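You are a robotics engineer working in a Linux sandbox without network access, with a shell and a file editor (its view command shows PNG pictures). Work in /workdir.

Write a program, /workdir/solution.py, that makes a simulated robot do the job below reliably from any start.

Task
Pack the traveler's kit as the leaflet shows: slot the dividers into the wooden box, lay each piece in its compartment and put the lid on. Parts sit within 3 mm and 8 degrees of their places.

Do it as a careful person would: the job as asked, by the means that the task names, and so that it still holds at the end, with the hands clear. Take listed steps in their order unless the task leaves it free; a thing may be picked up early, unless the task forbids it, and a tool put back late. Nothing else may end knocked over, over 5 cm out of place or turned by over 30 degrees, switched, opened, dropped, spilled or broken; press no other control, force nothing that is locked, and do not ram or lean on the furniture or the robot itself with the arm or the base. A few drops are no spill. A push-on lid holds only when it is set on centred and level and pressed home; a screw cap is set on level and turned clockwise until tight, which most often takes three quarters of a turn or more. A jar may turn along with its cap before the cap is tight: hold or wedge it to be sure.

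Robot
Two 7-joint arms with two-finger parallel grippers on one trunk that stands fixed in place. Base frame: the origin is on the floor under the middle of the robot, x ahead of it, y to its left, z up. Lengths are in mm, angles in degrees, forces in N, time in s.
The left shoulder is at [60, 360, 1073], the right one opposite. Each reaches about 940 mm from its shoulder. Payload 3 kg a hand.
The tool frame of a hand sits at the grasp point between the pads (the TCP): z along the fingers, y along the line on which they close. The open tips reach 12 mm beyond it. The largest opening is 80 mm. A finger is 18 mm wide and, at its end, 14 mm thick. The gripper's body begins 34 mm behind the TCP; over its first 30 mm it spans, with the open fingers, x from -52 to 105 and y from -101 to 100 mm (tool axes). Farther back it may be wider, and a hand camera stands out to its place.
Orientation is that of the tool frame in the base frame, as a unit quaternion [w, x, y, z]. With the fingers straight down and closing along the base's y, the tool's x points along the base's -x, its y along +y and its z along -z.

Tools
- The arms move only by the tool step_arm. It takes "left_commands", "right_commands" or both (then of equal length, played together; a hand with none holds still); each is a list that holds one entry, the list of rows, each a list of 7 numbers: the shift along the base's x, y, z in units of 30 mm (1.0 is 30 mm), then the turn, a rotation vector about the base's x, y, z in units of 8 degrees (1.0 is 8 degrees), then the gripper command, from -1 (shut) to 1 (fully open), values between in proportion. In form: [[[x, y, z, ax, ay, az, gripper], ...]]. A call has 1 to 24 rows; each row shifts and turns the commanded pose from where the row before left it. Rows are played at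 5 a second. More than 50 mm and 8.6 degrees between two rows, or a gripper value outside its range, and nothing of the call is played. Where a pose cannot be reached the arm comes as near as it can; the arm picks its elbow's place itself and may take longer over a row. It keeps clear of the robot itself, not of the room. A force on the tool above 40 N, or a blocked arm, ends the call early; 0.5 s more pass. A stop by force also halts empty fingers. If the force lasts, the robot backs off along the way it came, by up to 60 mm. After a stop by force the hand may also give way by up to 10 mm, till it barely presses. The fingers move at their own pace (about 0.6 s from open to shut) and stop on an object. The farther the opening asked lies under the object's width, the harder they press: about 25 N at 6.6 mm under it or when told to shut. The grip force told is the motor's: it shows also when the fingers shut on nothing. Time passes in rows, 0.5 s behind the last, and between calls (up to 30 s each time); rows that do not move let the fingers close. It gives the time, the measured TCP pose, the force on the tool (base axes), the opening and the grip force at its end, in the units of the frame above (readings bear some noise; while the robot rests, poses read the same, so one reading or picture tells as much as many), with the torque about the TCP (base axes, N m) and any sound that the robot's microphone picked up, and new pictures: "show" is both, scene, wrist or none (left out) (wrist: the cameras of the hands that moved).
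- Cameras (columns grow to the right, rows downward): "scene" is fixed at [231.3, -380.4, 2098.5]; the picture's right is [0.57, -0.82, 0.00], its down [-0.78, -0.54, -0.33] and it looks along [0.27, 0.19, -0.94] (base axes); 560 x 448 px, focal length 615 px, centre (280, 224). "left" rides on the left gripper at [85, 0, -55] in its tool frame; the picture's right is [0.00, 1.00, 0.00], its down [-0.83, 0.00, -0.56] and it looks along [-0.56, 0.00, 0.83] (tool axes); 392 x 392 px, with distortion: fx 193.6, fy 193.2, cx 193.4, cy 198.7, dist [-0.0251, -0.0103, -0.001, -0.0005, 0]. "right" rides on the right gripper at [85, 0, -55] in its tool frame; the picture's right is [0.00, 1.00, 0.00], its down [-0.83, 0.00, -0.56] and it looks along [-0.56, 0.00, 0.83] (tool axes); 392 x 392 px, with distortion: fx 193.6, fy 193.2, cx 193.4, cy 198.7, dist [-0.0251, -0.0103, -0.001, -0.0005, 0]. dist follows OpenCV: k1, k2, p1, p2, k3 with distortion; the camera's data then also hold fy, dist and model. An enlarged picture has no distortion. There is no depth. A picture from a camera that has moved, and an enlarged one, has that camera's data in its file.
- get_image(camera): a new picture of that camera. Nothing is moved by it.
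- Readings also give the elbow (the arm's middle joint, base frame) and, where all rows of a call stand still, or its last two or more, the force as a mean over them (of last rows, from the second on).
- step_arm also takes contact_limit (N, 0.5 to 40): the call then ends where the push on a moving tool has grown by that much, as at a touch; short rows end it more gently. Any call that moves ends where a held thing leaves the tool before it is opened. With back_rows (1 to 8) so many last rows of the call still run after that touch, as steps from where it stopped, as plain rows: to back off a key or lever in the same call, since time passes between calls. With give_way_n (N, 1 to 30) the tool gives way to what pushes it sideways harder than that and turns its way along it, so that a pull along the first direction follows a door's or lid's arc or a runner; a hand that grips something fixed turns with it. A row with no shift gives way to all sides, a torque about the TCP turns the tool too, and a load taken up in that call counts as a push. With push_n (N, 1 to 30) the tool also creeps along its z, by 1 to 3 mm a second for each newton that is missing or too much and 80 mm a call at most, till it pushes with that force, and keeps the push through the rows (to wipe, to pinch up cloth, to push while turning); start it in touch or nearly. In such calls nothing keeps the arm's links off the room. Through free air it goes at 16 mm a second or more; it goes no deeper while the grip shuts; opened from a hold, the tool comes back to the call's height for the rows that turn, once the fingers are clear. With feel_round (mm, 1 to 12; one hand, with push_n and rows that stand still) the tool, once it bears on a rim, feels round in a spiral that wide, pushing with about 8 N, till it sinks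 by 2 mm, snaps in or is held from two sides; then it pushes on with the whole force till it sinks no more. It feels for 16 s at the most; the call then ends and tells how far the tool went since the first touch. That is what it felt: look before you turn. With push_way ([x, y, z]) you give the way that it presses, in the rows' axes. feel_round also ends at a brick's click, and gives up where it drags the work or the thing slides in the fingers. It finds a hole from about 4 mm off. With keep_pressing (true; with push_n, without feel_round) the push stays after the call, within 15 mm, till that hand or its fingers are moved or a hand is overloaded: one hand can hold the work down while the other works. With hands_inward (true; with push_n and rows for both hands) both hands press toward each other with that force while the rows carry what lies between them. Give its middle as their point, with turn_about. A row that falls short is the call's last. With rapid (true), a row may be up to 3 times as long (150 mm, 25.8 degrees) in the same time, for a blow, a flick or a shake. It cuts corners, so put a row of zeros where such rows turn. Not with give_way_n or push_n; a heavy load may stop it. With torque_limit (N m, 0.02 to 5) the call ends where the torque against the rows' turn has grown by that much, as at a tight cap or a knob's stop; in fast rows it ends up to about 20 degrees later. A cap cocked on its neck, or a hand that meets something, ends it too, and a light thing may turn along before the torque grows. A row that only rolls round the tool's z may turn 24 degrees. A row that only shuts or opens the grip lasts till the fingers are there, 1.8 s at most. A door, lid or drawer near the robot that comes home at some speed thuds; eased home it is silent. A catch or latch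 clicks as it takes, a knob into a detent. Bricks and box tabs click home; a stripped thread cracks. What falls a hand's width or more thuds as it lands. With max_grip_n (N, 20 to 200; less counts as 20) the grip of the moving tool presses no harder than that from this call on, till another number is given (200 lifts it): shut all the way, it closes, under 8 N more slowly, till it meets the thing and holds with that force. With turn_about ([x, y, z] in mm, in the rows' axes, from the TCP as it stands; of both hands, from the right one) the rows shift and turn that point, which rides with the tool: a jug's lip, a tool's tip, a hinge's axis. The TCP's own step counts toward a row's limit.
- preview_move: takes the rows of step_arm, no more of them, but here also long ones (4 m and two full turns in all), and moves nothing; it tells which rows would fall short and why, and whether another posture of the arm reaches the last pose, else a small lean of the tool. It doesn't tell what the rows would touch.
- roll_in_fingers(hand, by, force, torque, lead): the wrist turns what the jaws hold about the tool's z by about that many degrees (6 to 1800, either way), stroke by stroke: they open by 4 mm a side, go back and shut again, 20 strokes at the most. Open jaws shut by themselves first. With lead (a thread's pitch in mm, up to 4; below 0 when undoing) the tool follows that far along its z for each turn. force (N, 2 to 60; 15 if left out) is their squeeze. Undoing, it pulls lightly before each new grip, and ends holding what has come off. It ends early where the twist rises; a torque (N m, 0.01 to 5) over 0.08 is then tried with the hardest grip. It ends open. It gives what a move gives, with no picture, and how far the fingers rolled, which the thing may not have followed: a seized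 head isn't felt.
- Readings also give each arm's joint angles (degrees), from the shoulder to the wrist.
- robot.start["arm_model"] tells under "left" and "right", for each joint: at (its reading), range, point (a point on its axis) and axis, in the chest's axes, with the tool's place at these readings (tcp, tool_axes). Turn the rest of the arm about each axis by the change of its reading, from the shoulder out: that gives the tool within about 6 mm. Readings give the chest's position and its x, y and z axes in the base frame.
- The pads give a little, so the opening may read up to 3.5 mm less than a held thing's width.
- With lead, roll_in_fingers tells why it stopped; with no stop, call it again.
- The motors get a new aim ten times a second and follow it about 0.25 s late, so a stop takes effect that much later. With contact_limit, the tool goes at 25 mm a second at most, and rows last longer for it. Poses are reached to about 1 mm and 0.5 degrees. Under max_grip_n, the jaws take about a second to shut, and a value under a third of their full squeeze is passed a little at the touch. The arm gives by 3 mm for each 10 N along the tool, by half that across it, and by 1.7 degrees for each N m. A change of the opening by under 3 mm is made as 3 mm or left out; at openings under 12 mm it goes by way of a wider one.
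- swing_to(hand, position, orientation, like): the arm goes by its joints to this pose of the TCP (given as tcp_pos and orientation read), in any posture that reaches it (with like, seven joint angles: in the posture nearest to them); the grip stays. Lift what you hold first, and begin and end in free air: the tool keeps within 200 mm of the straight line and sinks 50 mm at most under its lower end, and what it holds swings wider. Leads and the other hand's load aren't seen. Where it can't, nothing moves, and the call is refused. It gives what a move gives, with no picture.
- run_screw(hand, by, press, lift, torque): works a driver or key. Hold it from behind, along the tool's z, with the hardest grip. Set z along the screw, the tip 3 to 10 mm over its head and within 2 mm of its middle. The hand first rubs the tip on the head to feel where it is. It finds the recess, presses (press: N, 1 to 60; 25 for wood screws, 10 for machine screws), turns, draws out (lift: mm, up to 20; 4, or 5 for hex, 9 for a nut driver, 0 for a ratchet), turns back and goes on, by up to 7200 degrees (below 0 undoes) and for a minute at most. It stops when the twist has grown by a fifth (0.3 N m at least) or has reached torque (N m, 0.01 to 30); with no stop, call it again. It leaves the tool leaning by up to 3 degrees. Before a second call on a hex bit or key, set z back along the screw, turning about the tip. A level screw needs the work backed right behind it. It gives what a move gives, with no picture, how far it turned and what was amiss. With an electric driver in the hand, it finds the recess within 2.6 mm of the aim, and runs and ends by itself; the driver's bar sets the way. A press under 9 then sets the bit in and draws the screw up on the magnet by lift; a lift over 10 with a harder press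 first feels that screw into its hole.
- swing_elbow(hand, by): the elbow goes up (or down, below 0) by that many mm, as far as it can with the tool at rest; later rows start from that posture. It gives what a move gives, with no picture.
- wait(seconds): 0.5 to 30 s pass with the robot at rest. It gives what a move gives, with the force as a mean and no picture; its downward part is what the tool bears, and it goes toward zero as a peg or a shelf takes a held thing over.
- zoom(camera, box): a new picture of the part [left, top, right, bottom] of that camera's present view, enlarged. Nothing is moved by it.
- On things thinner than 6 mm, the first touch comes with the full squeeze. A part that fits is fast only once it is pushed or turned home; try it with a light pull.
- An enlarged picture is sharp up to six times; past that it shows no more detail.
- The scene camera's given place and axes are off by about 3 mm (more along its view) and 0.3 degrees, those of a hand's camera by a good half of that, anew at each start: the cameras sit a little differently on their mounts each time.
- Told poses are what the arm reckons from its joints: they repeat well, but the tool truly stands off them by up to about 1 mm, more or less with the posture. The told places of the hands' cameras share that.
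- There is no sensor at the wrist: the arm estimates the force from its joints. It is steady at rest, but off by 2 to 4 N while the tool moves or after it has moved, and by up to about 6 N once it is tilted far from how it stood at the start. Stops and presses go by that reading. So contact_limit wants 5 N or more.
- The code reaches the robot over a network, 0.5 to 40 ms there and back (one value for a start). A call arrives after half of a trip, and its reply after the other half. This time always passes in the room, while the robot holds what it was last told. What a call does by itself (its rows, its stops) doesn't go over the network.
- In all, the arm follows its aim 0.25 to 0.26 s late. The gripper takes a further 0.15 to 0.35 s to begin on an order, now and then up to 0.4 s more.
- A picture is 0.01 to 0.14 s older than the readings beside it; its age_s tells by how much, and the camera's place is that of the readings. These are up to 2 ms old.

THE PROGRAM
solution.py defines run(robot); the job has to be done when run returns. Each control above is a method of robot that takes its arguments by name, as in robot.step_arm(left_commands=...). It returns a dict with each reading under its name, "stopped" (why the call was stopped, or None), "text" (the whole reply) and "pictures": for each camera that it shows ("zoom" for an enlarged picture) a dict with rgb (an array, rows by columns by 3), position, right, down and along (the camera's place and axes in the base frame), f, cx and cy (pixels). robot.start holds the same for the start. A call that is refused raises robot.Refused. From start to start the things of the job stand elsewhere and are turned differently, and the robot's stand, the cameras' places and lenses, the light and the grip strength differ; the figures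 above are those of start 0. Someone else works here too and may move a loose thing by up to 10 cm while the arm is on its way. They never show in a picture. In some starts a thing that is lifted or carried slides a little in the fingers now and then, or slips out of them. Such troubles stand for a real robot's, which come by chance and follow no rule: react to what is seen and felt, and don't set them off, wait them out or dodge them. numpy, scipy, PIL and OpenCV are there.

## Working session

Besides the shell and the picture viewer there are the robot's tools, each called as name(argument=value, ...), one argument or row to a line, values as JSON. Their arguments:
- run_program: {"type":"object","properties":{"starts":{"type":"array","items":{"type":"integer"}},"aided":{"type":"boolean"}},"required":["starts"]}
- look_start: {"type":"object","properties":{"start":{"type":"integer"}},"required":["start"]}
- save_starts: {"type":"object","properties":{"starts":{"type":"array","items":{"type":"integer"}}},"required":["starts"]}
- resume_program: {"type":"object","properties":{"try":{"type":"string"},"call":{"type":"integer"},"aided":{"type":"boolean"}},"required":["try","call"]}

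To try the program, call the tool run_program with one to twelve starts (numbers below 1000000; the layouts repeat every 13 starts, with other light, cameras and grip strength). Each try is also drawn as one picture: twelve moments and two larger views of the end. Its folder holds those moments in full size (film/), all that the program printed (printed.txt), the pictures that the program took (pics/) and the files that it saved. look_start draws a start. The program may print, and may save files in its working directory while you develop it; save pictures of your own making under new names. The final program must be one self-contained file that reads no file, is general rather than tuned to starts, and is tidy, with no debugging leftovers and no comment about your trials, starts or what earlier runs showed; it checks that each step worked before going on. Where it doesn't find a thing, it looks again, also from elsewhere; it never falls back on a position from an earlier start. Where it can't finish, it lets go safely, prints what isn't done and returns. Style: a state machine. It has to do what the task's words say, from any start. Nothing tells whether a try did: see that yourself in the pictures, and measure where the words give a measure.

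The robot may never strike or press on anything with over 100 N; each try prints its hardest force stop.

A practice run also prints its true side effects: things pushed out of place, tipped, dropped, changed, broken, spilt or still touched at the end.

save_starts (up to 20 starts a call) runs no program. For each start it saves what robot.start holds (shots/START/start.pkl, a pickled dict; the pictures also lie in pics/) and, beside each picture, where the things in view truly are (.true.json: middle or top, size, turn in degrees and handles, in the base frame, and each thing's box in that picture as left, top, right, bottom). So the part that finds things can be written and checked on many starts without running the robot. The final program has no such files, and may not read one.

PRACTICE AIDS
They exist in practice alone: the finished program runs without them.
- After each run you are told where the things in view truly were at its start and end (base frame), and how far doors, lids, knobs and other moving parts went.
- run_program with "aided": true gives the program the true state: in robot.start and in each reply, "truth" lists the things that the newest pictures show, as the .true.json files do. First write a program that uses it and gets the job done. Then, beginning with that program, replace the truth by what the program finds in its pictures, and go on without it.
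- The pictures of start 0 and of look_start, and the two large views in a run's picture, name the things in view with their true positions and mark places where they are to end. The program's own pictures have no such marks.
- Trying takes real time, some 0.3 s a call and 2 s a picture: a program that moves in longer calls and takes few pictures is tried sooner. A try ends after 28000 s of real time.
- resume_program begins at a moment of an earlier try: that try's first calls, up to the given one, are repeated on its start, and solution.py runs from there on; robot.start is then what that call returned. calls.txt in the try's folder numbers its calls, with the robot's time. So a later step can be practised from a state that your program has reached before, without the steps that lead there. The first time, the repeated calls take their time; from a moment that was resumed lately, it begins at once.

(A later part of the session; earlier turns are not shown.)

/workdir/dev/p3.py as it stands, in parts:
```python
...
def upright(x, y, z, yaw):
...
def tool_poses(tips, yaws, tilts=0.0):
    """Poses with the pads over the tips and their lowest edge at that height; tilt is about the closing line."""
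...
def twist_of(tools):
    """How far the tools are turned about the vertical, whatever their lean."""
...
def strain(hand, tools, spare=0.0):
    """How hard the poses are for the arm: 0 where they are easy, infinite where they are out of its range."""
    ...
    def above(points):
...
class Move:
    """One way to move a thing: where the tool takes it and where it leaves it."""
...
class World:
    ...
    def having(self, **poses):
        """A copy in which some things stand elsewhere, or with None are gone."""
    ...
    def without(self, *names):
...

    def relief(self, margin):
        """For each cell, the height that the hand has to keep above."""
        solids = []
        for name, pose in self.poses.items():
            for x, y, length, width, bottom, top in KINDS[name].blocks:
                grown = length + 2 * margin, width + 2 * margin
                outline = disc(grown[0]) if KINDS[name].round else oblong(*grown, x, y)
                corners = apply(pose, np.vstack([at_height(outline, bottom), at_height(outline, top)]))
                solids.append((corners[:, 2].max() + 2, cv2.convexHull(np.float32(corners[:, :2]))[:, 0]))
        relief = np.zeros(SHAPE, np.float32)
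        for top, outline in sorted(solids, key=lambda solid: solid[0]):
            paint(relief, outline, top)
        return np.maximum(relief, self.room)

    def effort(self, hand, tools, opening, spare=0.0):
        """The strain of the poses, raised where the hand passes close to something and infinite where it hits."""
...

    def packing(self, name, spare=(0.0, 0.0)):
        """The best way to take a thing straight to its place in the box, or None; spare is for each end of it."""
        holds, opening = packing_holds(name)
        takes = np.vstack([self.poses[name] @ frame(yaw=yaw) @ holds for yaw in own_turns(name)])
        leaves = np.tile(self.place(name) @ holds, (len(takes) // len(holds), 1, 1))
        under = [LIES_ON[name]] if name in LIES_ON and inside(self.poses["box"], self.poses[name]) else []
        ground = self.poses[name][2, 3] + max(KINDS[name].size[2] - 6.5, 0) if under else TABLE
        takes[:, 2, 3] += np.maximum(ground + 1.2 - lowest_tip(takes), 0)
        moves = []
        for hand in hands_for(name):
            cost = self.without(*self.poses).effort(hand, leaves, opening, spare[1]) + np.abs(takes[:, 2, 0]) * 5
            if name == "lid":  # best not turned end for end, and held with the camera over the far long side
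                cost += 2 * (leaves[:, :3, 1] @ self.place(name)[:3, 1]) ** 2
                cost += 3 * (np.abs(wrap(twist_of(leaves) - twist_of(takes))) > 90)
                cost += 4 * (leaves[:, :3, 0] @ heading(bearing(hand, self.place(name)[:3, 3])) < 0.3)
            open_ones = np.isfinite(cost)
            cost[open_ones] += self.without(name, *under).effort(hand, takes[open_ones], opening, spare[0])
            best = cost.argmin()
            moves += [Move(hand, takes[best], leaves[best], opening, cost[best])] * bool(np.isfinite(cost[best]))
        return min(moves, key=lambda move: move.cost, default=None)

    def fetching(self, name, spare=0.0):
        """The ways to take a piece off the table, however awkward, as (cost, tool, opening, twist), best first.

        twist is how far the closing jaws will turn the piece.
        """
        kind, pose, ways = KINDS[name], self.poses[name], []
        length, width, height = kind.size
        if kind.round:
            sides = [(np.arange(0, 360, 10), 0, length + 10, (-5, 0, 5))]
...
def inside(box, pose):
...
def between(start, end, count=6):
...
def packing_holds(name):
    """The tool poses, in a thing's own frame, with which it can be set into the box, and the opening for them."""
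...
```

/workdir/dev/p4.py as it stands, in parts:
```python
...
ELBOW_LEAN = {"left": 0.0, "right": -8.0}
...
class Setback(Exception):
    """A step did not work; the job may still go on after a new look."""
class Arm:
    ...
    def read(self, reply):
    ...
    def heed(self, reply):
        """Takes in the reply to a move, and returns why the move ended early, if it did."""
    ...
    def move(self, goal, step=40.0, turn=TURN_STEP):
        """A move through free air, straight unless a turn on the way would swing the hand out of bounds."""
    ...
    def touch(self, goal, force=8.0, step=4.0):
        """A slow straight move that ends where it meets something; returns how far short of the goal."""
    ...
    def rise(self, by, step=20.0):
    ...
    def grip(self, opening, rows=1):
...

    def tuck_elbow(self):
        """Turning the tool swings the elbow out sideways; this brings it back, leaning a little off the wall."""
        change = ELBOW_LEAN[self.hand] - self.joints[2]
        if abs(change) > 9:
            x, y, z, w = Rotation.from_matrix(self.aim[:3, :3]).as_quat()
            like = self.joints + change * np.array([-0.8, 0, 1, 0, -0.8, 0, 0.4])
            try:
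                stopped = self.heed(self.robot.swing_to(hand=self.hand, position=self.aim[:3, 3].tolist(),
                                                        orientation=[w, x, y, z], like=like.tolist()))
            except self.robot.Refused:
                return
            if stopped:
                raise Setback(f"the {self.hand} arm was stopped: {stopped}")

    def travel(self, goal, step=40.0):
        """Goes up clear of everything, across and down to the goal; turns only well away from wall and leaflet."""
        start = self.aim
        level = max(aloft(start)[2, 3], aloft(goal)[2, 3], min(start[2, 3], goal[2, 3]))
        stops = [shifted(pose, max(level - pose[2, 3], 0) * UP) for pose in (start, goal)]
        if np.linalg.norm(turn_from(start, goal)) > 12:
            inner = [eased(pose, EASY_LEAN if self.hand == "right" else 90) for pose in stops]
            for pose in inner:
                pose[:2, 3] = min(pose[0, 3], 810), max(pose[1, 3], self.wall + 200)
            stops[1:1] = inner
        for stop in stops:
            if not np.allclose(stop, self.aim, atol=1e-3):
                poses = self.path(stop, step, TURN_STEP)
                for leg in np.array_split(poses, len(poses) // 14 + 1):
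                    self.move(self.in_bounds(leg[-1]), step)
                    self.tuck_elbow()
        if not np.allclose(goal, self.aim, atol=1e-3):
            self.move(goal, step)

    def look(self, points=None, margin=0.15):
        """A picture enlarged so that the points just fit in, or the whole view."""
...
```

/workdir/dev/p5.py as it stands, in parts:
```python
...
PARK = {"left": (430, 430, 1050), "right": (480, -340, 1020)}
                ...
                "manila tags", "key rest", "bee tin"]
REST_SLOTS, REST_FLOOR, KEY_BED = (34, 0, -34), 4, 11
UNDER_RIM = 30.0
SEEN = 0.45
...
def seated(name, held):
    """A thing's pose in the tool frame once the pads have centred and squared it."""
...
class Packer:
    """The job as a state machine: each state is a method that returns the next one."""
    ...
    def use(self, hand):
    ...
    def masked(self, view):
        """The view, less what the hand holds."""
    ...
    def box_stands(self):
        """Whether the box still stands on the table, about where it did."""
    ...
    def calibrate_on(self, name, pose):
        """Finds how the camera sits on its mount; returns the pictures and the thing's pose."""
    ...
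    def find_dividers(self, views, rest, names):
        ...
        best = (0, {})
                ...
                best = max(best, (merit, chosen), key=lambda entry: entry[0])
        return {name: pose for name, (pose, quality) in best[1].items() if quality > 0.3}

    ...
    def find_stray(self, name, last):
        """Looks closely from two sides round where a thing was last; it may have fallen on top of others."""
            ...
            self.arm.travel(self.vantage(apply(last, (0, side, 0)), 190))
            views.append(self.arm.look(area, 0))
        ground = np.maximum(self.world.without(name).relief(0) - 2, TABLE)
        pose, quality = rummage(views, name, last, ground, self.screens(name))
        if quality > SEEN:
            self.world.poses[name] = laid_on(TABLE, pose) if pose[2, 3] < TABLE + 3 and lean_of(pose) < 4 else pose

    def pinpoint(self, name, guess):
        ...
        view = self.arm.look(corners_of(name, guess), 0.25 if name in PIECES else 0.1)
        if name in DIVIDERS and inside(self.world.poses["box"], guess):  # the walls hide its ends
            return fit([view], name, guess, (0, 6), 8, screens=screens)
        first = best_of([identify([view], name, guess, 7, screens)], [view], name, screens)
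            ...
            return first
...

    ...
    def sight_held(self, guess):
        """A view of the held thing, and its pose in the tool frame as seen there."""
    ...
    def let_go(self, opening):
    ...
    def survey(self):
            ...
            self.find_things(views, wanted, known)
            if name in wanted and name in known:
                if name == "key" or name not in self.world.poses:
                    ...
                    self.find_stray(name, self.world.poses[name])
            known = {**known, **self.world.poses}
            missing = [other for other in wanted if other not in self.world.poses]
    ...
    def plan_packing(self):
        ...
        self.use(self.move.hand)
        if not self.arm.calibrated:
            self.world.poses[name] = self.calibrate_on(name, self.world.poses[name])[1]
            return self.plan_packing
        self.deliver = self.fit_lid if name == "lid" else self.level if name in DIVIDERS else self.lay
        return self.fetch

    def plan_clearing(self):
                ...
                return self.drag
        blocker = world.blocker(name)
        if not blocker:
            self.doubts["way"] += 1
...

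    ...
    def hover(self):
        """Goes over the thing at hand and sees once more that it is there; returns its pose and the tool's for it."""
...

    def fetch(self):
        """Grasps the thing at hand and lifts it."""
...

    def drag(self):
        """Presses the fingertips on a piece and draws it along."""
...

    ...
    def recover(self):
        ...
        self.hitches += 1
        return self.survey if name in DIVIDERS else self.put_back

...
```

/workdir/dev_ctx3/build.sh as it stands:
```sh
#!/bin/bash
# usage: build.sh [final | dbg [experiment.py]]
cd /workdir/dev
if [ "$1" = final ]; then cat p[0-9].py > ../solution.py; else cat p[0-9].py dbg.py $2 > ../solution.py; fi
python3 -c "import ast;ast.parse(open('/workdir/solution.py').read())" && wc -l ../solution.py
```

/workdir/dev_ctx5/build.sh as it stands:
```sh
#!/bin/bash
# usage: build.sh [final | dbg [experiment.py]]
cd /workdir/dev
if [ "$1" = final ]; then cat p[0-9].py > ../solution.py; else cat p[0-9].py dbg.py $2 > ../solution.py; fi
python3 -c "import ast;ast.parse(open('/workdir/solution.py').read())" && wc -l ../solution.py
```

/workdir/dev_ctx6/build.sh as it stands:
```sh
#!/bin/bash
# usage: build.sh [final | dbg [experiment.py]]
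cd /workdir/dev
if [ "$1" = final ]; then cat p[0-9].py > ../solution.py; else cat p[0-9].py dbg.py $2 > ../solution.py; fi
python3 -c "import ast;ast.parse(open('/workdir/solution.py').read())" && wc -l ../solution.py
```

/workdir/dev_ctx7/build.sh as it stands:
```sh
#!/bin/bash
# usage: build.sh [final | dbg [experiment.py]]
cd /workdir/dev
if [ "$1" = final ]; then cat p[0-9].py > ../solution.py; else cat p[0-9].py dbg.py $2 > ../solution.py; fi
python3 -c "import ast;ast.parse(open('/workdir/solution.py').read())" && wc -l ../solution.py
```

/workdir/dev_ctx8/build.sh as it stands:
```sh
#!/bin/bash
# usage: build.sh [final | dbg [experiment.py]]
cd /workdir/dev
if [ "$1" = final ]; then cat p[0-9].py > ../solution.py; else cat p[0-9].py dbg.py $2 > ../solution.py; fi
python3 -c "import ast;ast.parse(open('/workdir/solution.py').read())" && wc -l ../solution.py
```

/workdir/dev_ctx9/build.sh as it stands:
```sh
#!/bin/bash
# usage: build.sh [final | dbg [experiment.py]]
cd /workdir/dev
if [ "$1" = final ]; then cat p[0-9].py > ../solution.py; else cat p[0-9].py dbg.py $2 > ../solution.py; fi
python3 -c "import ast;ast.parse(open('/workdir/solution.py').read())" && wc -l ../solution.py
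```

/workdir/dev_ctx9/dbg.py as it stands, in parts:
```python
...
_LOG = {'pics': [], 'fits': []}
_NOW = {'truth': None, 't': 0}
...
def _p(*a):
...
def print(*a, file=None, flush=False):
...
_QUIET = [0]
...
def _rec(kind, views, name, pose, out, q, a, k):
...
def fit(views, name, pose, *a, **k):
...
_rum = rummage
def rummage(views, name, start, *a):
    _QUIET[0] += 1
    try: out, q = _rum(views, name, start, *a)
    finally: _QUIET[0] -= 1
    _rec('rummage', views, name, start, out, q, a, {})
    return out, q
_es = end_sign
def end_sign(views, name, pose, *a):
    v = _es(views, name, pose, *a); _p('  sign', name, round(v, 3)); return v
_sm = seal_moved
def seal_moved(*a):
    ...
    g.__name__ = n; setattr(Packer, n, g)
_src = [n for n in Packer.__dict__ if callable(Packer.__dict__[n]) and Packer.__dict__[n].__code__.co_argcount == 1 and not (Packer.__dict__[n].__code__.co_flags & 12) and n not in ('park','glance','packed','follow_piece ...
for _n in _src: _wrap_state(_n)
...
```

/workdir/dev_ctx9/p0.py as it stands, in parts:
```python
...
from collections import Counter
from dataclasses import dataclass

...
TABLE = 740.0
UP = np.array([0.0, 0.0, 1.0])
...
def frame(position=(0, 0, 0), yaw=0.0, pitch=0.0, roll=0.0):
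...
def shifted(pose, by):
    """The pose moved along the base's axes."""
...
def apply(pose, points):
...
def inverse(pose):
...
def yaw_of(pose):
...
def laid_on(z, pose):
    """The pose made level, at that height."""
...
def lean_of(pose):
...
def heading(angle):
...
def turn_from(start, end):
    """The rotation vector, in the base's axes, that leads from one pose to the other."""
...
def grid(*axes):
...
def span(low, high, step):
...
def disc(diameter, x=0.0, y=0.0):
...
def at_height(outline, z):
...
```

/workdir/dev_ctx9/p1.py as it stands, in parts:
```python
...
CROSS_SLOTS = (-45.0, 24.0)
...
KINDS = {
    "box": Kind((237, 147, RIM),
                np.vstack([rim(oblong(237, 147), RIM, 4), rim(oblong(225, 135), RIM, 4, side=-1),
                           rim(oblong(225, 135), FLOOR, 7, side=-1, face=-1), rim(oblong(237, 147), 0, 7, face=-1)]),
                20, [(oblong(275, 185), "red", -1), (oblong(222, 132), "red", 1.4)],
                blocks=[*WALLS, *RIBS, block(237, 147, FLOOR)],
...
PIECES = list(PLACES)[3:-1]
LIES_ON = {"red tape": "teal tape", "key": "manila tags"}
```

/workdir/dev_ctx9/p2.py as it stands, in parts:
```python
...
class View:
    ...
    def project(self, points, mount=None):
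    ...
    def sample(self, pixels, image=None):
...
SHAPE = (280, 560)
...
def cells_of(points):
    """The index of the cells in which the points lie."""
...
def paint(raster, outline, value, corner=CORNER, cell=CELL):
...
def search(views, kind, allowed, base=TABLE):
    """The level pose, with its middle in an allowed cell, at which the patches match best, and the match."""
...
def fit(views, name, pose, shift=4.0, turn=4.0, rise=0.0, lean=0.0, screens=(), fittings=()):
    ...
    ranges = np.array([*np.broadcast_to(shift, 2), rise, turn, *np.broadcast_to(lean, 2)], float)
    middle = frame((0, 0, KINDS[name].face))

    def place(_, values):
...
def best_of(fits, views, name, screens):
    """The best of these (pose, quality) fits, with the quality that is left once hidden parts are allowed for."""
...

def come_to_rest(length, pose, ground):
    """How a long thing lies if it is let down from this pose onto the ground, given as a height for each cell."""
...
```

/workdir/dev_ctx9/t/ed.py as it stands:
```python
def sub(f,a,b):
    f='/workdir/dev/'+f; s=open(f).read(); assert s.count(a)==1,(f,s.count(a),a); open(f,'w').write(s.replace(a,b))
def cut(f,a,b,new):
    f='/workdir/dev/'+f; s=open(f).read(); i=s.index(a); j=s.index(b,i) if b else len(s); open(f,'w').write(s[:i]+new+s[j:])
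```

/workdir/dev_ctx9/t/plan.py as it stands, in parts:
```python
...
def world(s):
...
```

```bash
cd /workdir && cat > dev/xh.py <<'E'

def experiment(robot):
    P = Packer(robot); L, R = P.left, P.right; r = robot.r
    R.travel(upright(*PARK['right'], 0))
    def quat(p): x, y, z, w = Rotation.from_matrix(p[:3, :3]).as_quat(); return [w, x, y, z]
    def rows(a, b): return [[[*(b - a)[:3, 3] / 30, *turn_from(a, b) / 8, 0]]]
    for down in (1, -1):
        for way in (-90, -60, -30, 0):
            home = upright(600, 60, 980, 0)
            L.travel(home); q0 = L.joints
            z = heading(way); y = -down * UP; T = frame((600, 30, 960)); T[:3, :3] = np.transpose([np.cross(y, z), y, z])
            try: L.heed(robot.swing_to(hand='left', position=T[:3, 3].tolist(), orientation=quat(T), like=list(q0)))
            except robot.Refused as e: print(down, way, 'refused', str(e)[:60]); continue
            out = []
            for off in (90, 75, 60, 45):
                along = -T[:3, 0]; G = upright(*(T[:3, 3] + off * along + 8 * z + 12 * UP), np.degrees(np.arctan2(along[1], along[0])) + 180)
                if off == 90:
                    if not np.isfinite(strain('right', G)): out.append('strain'); break
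                    try: R.travel(shifted(G, 70 * UP + 30 * z))
                    except Setback as e: out.append('travel ' + str(e)[:30]); break
                t = r.preview_move(right_commands=rows(R.aim, G))['text']
                _p(down, way, off, t)
                out.append(f"{off}:{'ok' if 'short' not in t else 'X'}")
            print(down, way, np.round(L.joints).astype(int).tolist(), out)
            R.move(shifted(R.aim, (0, -60, 30))); R.travel(upright(*PARK['right'], 0))
            L.heed(robot.swing_to(hand='left', position=home[:3, 3].tolist(), orientation=quat(home), like=list(q0))); L.aim = home
E
dev/build.sh dbg xh.py
```

```text
2198 ../solution.py
```

run_program(
  starts=[1],
)

```text
start 1: the program ran to its end; ended at 165 s after 106 calls; force stops 0; side effects: none; picture: runs/040_start1/film.png
truly, at the start (base frame, mm): keepsake box middle [795.0, -131.0, 760.0], turned -92.0 degrees; long divider middle [671.0, 136.0, 755.0], turned -79.0 degrees; short divider middle [605.0, 123.0, 755.0], turned -79.0 degrees; short divider middle [638.0, 130.0, 755.0], turned -79.0 degrees; bee seal tin middle [896.0, -335.0, 748.0], turned 111.0 degrees; tree seal tin middle [833.0, -459.0, 748.0], turned 161.0 degrees; teal washi tape middle [913.0, -122.0, 747.0], turned 162.0 degrees; postage stamp box middle [613.0, -37.0, 748.0], turned -133.0 degrees; pink ticket bundle middle [627.0, -424.0, 748.0], turned 36.0 degrees; manila tag bundle middle [781.0, -364.0, 747.0], turned -44.0 degrees; red washi tape middle [600.0, -257.0, 747.0], turned -128.0 degrees; little brass key middle [671.0, -240.0, 753.0], turned -73.0 degrees; keepsake box lid middle [824.0, 148.0, 756.0], turned -105.0 degrees; divider rest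 middle [638.0, 130.0, 746.0], turned -79.0 degrees; teal box inner wall middle [735.0, 327.0, 741.0], turned to -0.0 degrees (shut 90.0, open 0.0); key rest middle [670.0, -239.0, 745.0], turned -73.0 degrees
truly, at the end (base frame, mm): keepsake box middle [795.0, -131.0, 760.0], turned -92.0 degrees; long divider middle [671.0, 136.0, 755.0], turned -79.0 degrees; short divider middle [605.0, 123.0, 755.0], turned -79.0 degrees; short divider middle [638.0, 130.0, 755.0], turned -79.0 degrees; bee seal tin middle [896.0, -335.0, 748.0], turned 111.0 degrees; tree seal tin middle [833.0, -459.0, 748.0], turned 161.0 degrees; teal washi tape middle [913.0, -122.0, 747.0], turned 162.0 degrees; postage stamp box middle [613.0, -37.0, 748.0], turned -133.0 degrees; pink ticket bundle middle [627.0, -424.0, 748.0], turned 36.0 degrees; manila tag bundle middle [781.0, -364.0, 747.0], turned -44.0 degrees; red washi tape middle [600.0, -257.0, 747.0], turned -128.0 degrees; little brass key middle [671.0, -240.0, 753.0], turned -73.0 degrees; keepsake box lid middle [824.0, 148.0, 756.0], turned -105.0 degrees; divider rest middle [638.0, 130.0, 746.0], turned -79.0 degrees; key rest middle [670.0, -239.0, 745.0], turned -73.0 degrees; teal box inner wall middle [735.0, 327.0, 741.0], turned to -0.0 degrees (shut 90.0, open 0.0)
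truly, parts that move: teal box inner wall turns from 90 (shut) to 0 (open) degrees: -0 at the start, -0 to -0 on the way, -0 at the end; teal box wall top turns from 90 (shut) to 0 (open) degrees: -0 at the start, -0 to -0 on the way, -0 at the end
1 -90 [-29, 42, 49, 117, 83, 59, -58] ['90:ok', '75:ok', '60:ok', '45:ok']
1 -60 [-32, 35, 55, 128, 129, 50, -87] ['90:ok', '75:ok', '60:ok', '45:ok']
1 -30 [113, 77, -76, 131, -164, 49, -26] ['strain']
1 0 [-67, -77, 100, 121, -119, 16, -68] ['strain']
-1 -90 [-55, 99, 80, 124, -5, 21, -188] ['90:ok', '75:ok', '60:ok', '45:ok']
-1 -60 [-40, 45, 64, 126, 127, 42, 86] ['90:ok', '75:ok', '60:ok', '45:ok']
-1 -30 [-52, 87, 77, 132, 164, 51, 16] ['90:ok', '75:ok', '60:ok', '45:ok']
-1 0 [85, 29, -44, 128, -127, 56, 80] ['90:ok', '75:ok', '60:ok', '45:ok']
pics 0 cpu 0
```

```bash
cd /workdir && grep -A3 " -60 \(60\|45\) " runs/040_start1/log.txt | cut -c1-420 | head -14; grep -c . runs/040_start1/log.txt; grep "swing l" runs/040_start1/log.txt | cut -c1-140 | head -6; ls runs/040_start1/film
```

```text
  48.9 1 -60 60 every row is in reach
  48.9 1 -60 45 every row is in reach
  48.9 >> 1 -60 [-32, 35, 55, 128, 129, 50, -87] ['90:ok', '75:ok', '60:ok', '45:ok']
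  50.0 #28 step_ r n3 [696.7, -17.7, 1071.7] yaw -149.9 lean 0.2 w 80.0 F [0.3, -0.8, -1.3] q [33, 34, -7, 71, 4, 76, -184, -236]   
  52.7 #29 step_ r n11 [632.1, -114.0, 1071.7] yaw 147.4 lean 0.2 w 80.0 F [1.2, -1.8, -0.7] q [37, 13, -15, 102, 4, 65, -127, -287]   
--
 120.1 -1 -60 60 every row is in reach
 120.1 -1 -60 45 every row is in reach
 120.1 >> -1 -60 [-40, 45, 64, 126, 127, 42, 86] ['90:ok', '75:ok', '60:ok', '45:ok']
 121.2 #61 step_ r n3 [540.4, -108.0, 1071.8] yaw 29.9 lean 0.1 w 80.0 F [-0.2, 0.4, -1.4] q [42, -1, -14, 120, 0, 61, -2, -325]   
 123.3 #62 step_ r n8 [479.5, -339.9, 1072.3] yaw 0.1 lean 0.3 w 80.0 F [0.2, -1.5, -2.1] q [28, -24, -23, 142, -10, 61, 11, -417]   
114
   5.5 #5 swing l n0 [600.1, 60.2, 1086.1] yaw -0.0 lean 0.0 w 80.0 F [-1.1, 1.0, 0.5] q [32, 12, -3, 101, 1, 67, 29, 288]   
  10.0 #7 swing l n0 [600.1, 30.0, 960.1] yaw -180.0 lean 90.0 w 80.0 F [-1.1, 0.7, 1.0] q [-29, 42, 49, 117, 83, 59, -58, 428]   
  34.6 #21 swing l n0 [599.8, 60.0, 980.1] yaw 0.1 lean 0.2 w 80.0 F [-1.3, 1.7, 2.4] q [29, 17, 0, 109, 0, 53, 29, 276]   
  38.4 #22 swing l n0 [599.9, 30.3, 960.1] yaw -120.0 lean 89.8 w 80.0 F [-2.4, 0.7, 3.5] q [-32, 35, 55, 128, 129, 50, -87, 418]   
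  65.1 #35 swing l n0 [599.9, 60.0, 980.2] yaw 0.2 lean 0.2 w 80.0 F [-1.7, 0.6, 0.3] q [29, 17, 0, 110, 0, 53, 29, 277]   
  69.6 #36 swing l n0 [600.5, 30.1, 960.2] yaw 30.0 lean 89.8 w 80.0 F [-1.7, -0.7, 3.1] q [113, 77, -76, 131, -164, 49, -26, 41]   
00_0s.png
01_11s.png
02_23s.png
03_42s.png
04_56s.png
05_70s.png
06_83s.png
07_96s.png
08_112s.png
09_137s.png
10_155s.png
11_165s.png
```

View /workdir/runs/040_start1/film.png

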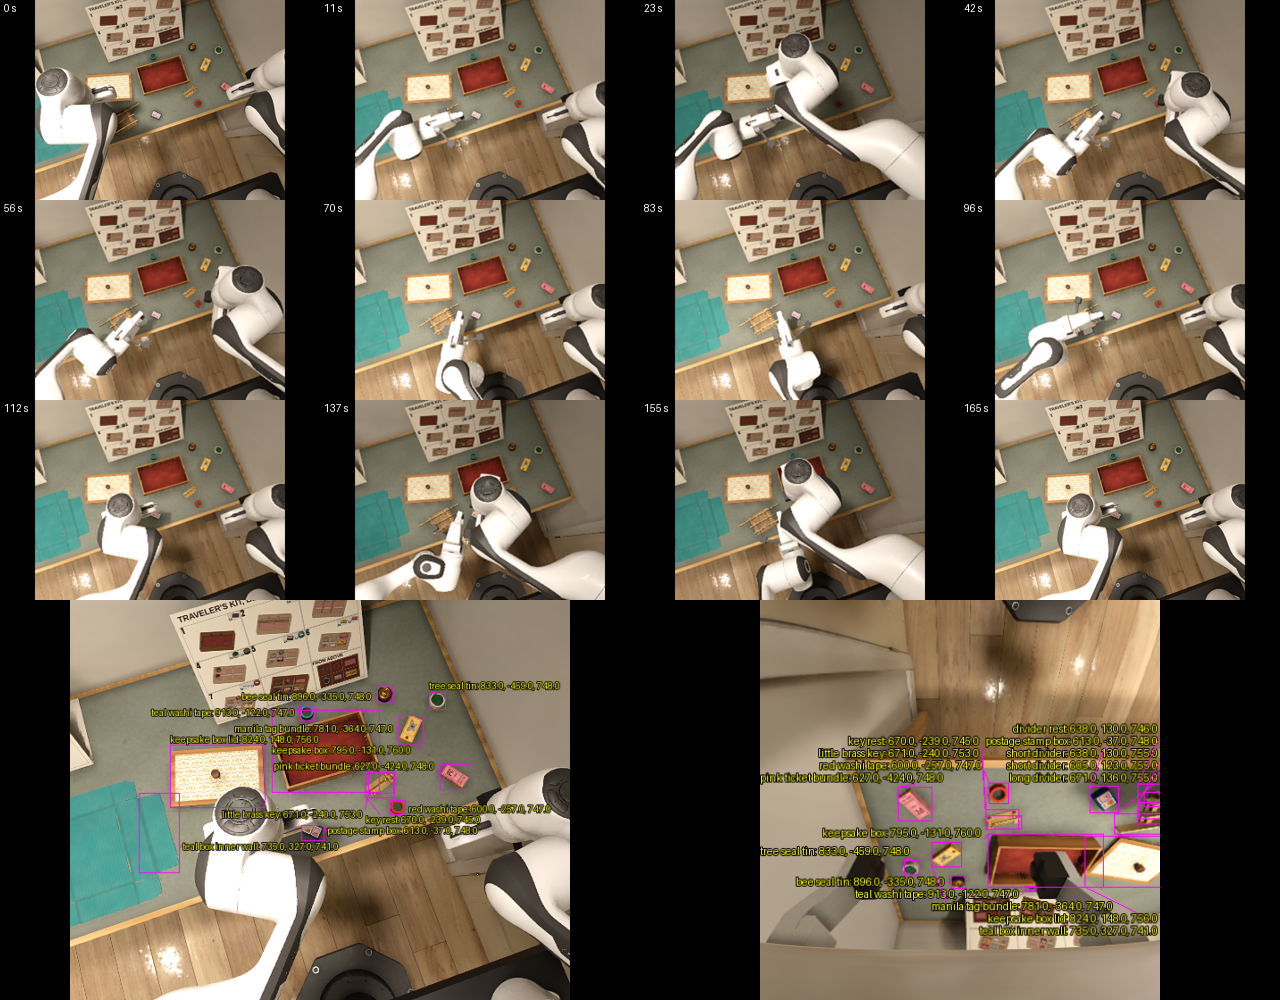

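```bash
cd /workdir && python3 - <<'E'
exec(open('/workdir/dev/t/ed.py').read())
# ---- things
sub('p1.py','''LIES_ON = {''','''NOTCHES = {name: [(x, 17) for x in CROSS_SLOTS] if name == "long divider" else [(0, 5)] for name in DIVIDERS}
LIES_ON = {''')
s=open('/workdir/dev/p1.py').read()
s+='''

def lies_flat(pose):
    """Whether a divider at this pose lies on a face rather than standing on its edge."""
    return abs(pose[2, 1]) > 0.7


def upper_face(pose):
    """The middle of a flat divider's upper face, in its own frame and with z pointing out of it."""
    return frame((0, 1.5 * np.sign(pose[2, 1]), 11), roll=-90 * np.sign(pose[2, 1]))
'''
open('/workdir/dev/p1.py','w').write(s)
# ---- seeing
sub('p2.py','''    middle = frame((0, 0, KINDS[name].face))
''','''    middle = upper_face(pose) if lies_flat(pose) else frame((0, 0, KINDS[name].face))
''')
cut('p2.py','def come_to_rest','def end_sign','''def balance(heights, along):
    """The height of the middle, and the slope, at which a beam comes to rest on the ground heights along it."""
    slopes = span(-0.4, 0.4, 0.02)
    middles = np.array([(heights - slope * along).max(-1) for slope in slopes])
    return middles.min(0), slopes[middles.argmin(0)]


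def come_to_rest(length, pose, ground):
    """How a long thing lies if it is let down from this pose onto the ground, given as a height for each cell."""
    pose, along = laid_on(0, pose), span(-length / 2, length / 2, 2)
    height, slope = balance(ground[cells_of(apply(pose, grid(along, [0], [0])))], along)
    return shifted(pose, height * UP) @ frame(pitch=-np.degrees(np.arctan(slope)))


def flat_spots(views, length, start, ground):
    """The likeliest poses of a flat divider's upper face near the start: two long edges with an even band between."""
    def strength(first, second):
        change = np.linalg.norm(first - second, axis=-1)
        return (change / (change + 0.1)).mean(-1)

    steps, along = grid(span(-60, 60, 12), span(-90, 90, 2), span(-50, 50, 2)), np.linspace(-0.47, 0.47, 16) * length
    middles, yaws = apply(start, at_height(steps[:, :2], 0)), yaw_of(start) + steps[:, 2]
    lines = middles[:, None] + along[:, None] * heading(yaws)[:, None]
    heights, slopes = balance(cv2.dilate(ground, np.ones((5, 5)))[cells_of(lines)], along)
    lines[..., 2] = heights[:, None] + 3 + slopes[:, None] * along
    for view in views:
        sides = [lines + side * heading(yaws + 90)[:, None] for side in (-13, -8.5, 8.5, 13)]
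        tones = [view.sample(view.project(side.reshape(-1, 3))).reshape(lines.shape) for side in sides]
        merit = np.minimum(strength(*tones[:2]), strength(*tones[2:])) - strength(*tones[1:3])
        for _ in range(5):
            best = merit.argmax()
            merit[(np.abs(steps - steps[best]) < (20, 9, 7)).all(1)] = -1
            yield frame(lines[best].mean(0), yaws[best], -np.degrees(np.arctan(slopes[best])))


def fit_flat(views, name, face, screens):
    """The pose and fit of a divider whose upper face is near that pose; its notches tell which way round it lies."""
    def notched(pose):
        lines = [apply(pose, grid(span(x - 5, x + 5, 0.4), [upper_face(pose)[1, 3]], [z])) for x, z in NOTCHES[name]]
        return sum(np.ptp(view.sample(view.project(line))[:, 0]) for view in views for line in lines)

    pose = face @ inverse(upper_face(frame(roll=90)))
    for ranges in ((16, 6), 4, 8, (6, 25)), (4, 2, 3, (2, 10)):
        pose, quality = fit(views, name, pose, *ranges, screens)
    turns = [frame((0, 0, 11), yaw, pitch) @ frame((0, 0, -11)) for yaw, pitch in grid((0, 180), (0, 180))]
    return max((pose @ turn for turn in turns), key=notched), quality


def rummage(views, name, start, ground, screens):
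    """The poses, each with its fit, at which a thing that fell from the start pose onto the ground may lie."""
    kind, tries = KINDS[name], []
    if name in DIVIDERS or name == "key":
        for x, y in grid((-16, 0, 16), (-32, -16, 0, 16, 32)):
            for length in (kind.size[0], 20):  # its ends may have caught on something or not
                guess = come_to_rest(length, start @ frame((x, y, 0)), ground)
                tries += [fit(views, name, guess @ frame(yaw=yaw), 9, 10, 4, (4, 0), screens)
                          for yaw in np.arange(0, kind.turn, 180)]
    if name in DIVIDERS:
        return tries + [fit_flat(views, name, face, screens) for face in flat_spots(views, kind.size[0], start, ground)]
    near = paint(np.zeros(SHAPE, np.uint8), disc(220, *start[:2, 3]), 1) > 0
    support = cv2.dilate(ground, np.ones((15, 15)))
    for base in TABLE + np.array([0, 10, 22, 38]):
        guess = search(views, kind, near & (ground < base + 7) & (support > base - 9), base)[0]
        lean = 12, 0 if name == "key" else 12
        tries.append(fit(views, name, guess, 7, 8 if kind.turn else 0, 7, lean, screens))
    return tries


''')
# ---- planning
sub('p3.py','''        holds, opening = packing_holds(name)
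        takes = np.vstack(''','''        if lies_flat(self.poses[name]):
            return self.pinching(name)
        holds, opening = packing_holds(name)
        takes = np.vstack(''')
sub('p3.py','''            open_ones = np.isfinite(cost)
            cost[open_ones] += self.without(name, *under)''','''            if giver is not None:
                cost[np.linalg.norm(takes[:, :2, 3] - giver[:2, 3], axis=1) < 65] = np.inf
            open_ones = np.isfinite(cost)
            cost[open_ones] += self.without(name, *under)''')
sub('p3.py','''    def packing(self, name, spare=(0.0, 0.0)):
        """The best way to take a thing straight to its place in the box, or None; spare is for each end of it."""
''','''    def packing(self, name, spare=(0.0, 0.0), giver=None):
        """The best way to take a thing straight to its place in the box, or None.

        spare is for each end of the way; giver is the pose of the other hand, if that holds the thing.
        """
''')
sub('p3.py','''    def fetching(self''','''    def pinching(self, name):
        """The best way for the left hand to take a flat divider by its edges, at one end, or None."""
        pose, opening = self.poses[name], 31
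        face = frame(apply(pose, (0, 0, 11)), yaw_of(pose), -np.degrees(np.arcsin(pose[2, 0])))
        ends, yaws, tilts, heights = grid((0, 180), (0, 180), (0, 15, 30), (-4, -2, 0, 1)).T
        tips = heading(ends) * (KINDS[name].size[0] / 2 - 10) + heights[:, None] * UP
        takes = face @ tool_poses(tips, ends + yaws, np.where(yaws, tilts, -tilts))  # leaning away from the rest of it
        cost = self.without(name).effort("left", takes, opening) + tilts / 15 + heights / 3
        take = shifted(takes[cost.argmin()], -2 * UP)  # so that the tips brush what it lies on
        return Move("left", take, take, opening, cost.min()) if np.isfinite(cost.min()) else None

    def fetching(self''')
# ---- arm
cut('p4.py','    def tuck_elbow','    def travel','''    def swing(self, goal, like):
        """Goes to the goal by the joints, into the posture most like these angles."""
        x, y, z, w = Rotation.from_matrix(goal[:3, :3]).as_quat()
        stopped = self.heed(self.robot.swing_to(hand=self.hand, position=goal[:3, 3].tolist(),
                                                orientation=[w, x, y, z], like=np.float64(like).tolist()))
        if stopped:
            raise Setback(f"the {self.hand} arm was stopped: {stopped}")
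        self.aim = goal

    def tuck_elbow(self):
        """Turning the tool swings the elbow out sideways; this brings it back, leaning a little off the wall."""
        change = ELBOW_LEAN[self.hand] - self.joints[2]
        if abs(change) > 9:
            with suppress(self.robot.Refused):
                self.swing(self.aim, self.joints + change * np.array([-0.8, 0, 1, 0, -0.8, 0, 0.4]))

''')
sub('p0.py','from dataclasses','from contextlib import suppress\nfrom dataclasses')
sub('p4.py','''        start = self.aim
        level =''','''        if lean_of(self.aim) > 60:
            self.swing(upright(*self.aim[:3, 3], 0), LEFT_UPRIGHT)
        start = self.aim
        level =''')
sub('p4.py','''CARRY =''','''LEFT_UPRIGHT, LEFT_SIDEWAYS = (29, 17, 0, 110, 0, 53, 29), (-35, 40, 58, 127, 127, 47, 0)  # postures, as joint angles
CARRY =''')
# ---- job
sub('p5.py','if quality > 0.3}','if quality > SEEN - 0.05}')
sub('p5.py','''            views.append(self.arm.look(area, 0))
        ground = np.maximum(self.world.without(name).relief(0) - 2, TABLE)
        pose, quality = rummage(views, name, last, ground, self.screens(name))
''','''            views.append(self.masked(self.arm.look(area, 0)))
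        others, screens = self.world.without(name), self.screens(name)
        tries = rummage(views, name, last, np.maximum(others.relief(0) - 2, TABLE), screens)
        tries = [(pose, 0 if others.stands_at(pose) else quality) for pose, quality in tries]
        pose, quality = best_of(tries, views, name, screens)
''')
sub('p3.py','''    def relief(self''','''    def stands_at(self, pose):
        """Whether one of the dividers lies along this pose."""
        ends = [apply(inverse(self.poses[name]) @ pose, [(-60, 0, 11), (60, 0, 11)])
                for name in DIVIDERS if name in self.poses]
        return any((np.abs(points - (0, 0, 11)) < (130, 5, 9)).all() for points in ends)

    def relief(self''')
sub('p5.py','''        if name in DIVIDERS and inside(self.world.poses["box"], guess):  # the walls hide its ends
''','''        if lies_flat(guess):
            return fit([view], name, guess, 5, 3, screens=screens)
        if name in DIVIDERS and inside(self.world.poses["box"], guess):  # the walls hide its ends
''')
cut('p5.py','''            if name in wanted and name in known:''','''            known = {**known''','''            for other in [other for other in wanted if other in known and other in (name, *DIVIDERS)]:
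                if other == "key" or other not in self.world.poses:
                    self.find_stray(other, known[other])
                elif other == name != "lid" and self.setbacks[name] > 2:  # it may not lie as things do at first
                    self.find_stray(name, self.world.poses[name])
''')
sub('p5.py','''        if not self.arm.calibrated:
            self.world.poses[name] = self.calibrate_on(name, self.world.poses[name])[1]
            return self.plan_packing
        self.deliver = self.fit_lid if name == "lid" else self.level if name in DIVIDERS else self.lay
''','''        if name == "lid" and not self.arm.calibrated:
            self.world.poses[name] = self.calibrate_on(name, self.world.poses[name])[1]
            return self.plan_packing
        if name in DIVIDERS:
            self.deliver = self.hand_over if lies_flat(self.world.poses[name]) else self.level
        else:
            self.deliver = self.fit_lid if name == "lid" else self.lay
''')
sub('p5.py','''        blocker = world.blocker(name)
''','''        if name == "first short divider" and world.packing(twin := "second short divider"):
            world.poses[name], world.poses[twin] = world.poses[twin], world.poses[name]
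            return self.choose
        blocker = world.blocker(name)
''')
cut('p5.py','''    def fetch(self):''','''    def drag(self)''','''    def grasp(self):
        """Shuts the fingers on the thing at hand; returns its pose in the tool frame."""
        arm, name = self.arm, self.name
        seen, take = self.hover()
        if arm.touch(take, 10) > (4 if lies_flat(seen) else 2.5):
            raise Setback(f"the fingers met something on their way down to the {name}")
        if arm.grip(0) < (15 if lies_flat(seen) else 1):
            raise Setback(f"the fingers found no {name}")
        face = upper_face(seen) if lies_flat(seen) else frame()
        return seated(name, inverse(arm.pose) @ seen @ face) @ inverse(face)

    def fetch(self):
        """Grasps the thing at hand and lifts it."""
        arm, name, held = self.arm, self.name, self.grasp()
        if self.deliver == self.lay:
            self.first_sight = self.sight_held(held)
        self.held, self.taken_at, self.hitches = held, arm.pose, 0
        in_box = inside(self.world.poses["box"], self.world.poses.pop(name))
        arm.rise(15, 5)
        if self.deliver == self.level and in_box and not self.box_stands():
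            arm.touch(self.taken_at, 10)
            self.let_go(16)
            raise Setback(f"the {name} is wedged in the box")
        return self.deliver

    def hand_over(self):
        """Turns the fallen divider upright with the left hand, and has the right one take it from above."""
        left, right, name = self.left, self.right, self.name
        lay_at = self.taken_at @ self.held
        left.travel(upright(*MEETING[:3, 3], twist_of(left.aim)), 25)
        offer = max((MEETING @ frame(yaw=yaw) @ inverse(self.held) for yaw in (0, 180)),
                    key=lambda tool: tool[:3, 2] @ MEETING[:3, 1])
        left.swing(offer, LEFT_SIDEWAYS)
        pinch, standing = self.move, left.pose @ self.held
        self.move = self.world.having(**{name: standing}).packing(name, giver=left.pose) or pinch
        if self.move is pinch:
            raise Setback(f"no way to take the {name} over was found")
        self.arm, self.world.poses[name] = right, standing
        try:
            right.travel(shifted(self.move.take, 120 * UP))
            held = self.grasp()
        except Setback:
            right.grip(30)
            right.rise(120)
            self.move = pinch
            self.use("left")
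            raise
        finally:
            del self.world.poses[name]
        left.grip(40, 3)
        self.held, self.taken_at = held, laid_on(lay_at[2, 3], lay_at) @ inverse(held)
        left.move(left.aim @ frame((0, 0, -120)), 25)
        right.move(shifted(right.aim, (0, -120, 0)), 25)
        left.travel(upright(*PARK["left"], 0))
        return self.level

''')
sub('p5.py','''        return self.survey if name in DIVIDERS else self.put_back''','''        return self.survey if name in DIVIDERS and arm is self.right else self.put_back''')
sub('p5.py','''REST_SLOTS, REST''','''MEETING = frame((650, -10, 930), -155)  # where the left hand holds a fallen divider out to the right one
REST_SLOTS, REST''')
sub('dbg.py',"'box_stands')","'box_stands','grasp')")
cut('dbg.py','def rummage(views','_es = ','''def rummage(views, name, start, *a):
    _QUIET[0] += 1
    try: tries = _rum(views, name, start, *a)
    finally: _QUIET[0] -= 1
    _LOG.setdefault('rum', []).append(dict(name=name, views=[v.id for v in views], mount=views[0].mount.copy(), start=start, poses=dict(_NOW['P'].world.poses), ground=a[0].astype(np.float16), screens=a[1]))
    for flat in (0, 1):
        some = [t for t in tries if lies_flat(t[0]) == flat]
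        if some: out, q = best_of(some, views, name, a[1]); _rec('rummage', views, name, start, out, q, (), {})
    return tries
''')
E
python3 - <<'E'
exec(open('/workdir/dev/t/lib.py').read())
print(MEETING[:3,1])
for r in (90,-90):
    p=frame(roll=r); print((p@upper_face(p)).round(2)[:3])
E
```

```text
[ 0.42261826 -0.90630779  0.        ]
[[  1.    0.    0.    0. ]
 [  0.    1.    0.  -11. ]
 [  0.    0.    1.    1.5]]
[[ 1.   0.   0.   0. ]
 [ 0.   1.   0.  11. ]
 [ 0.   0.   1.   1.5]]
```

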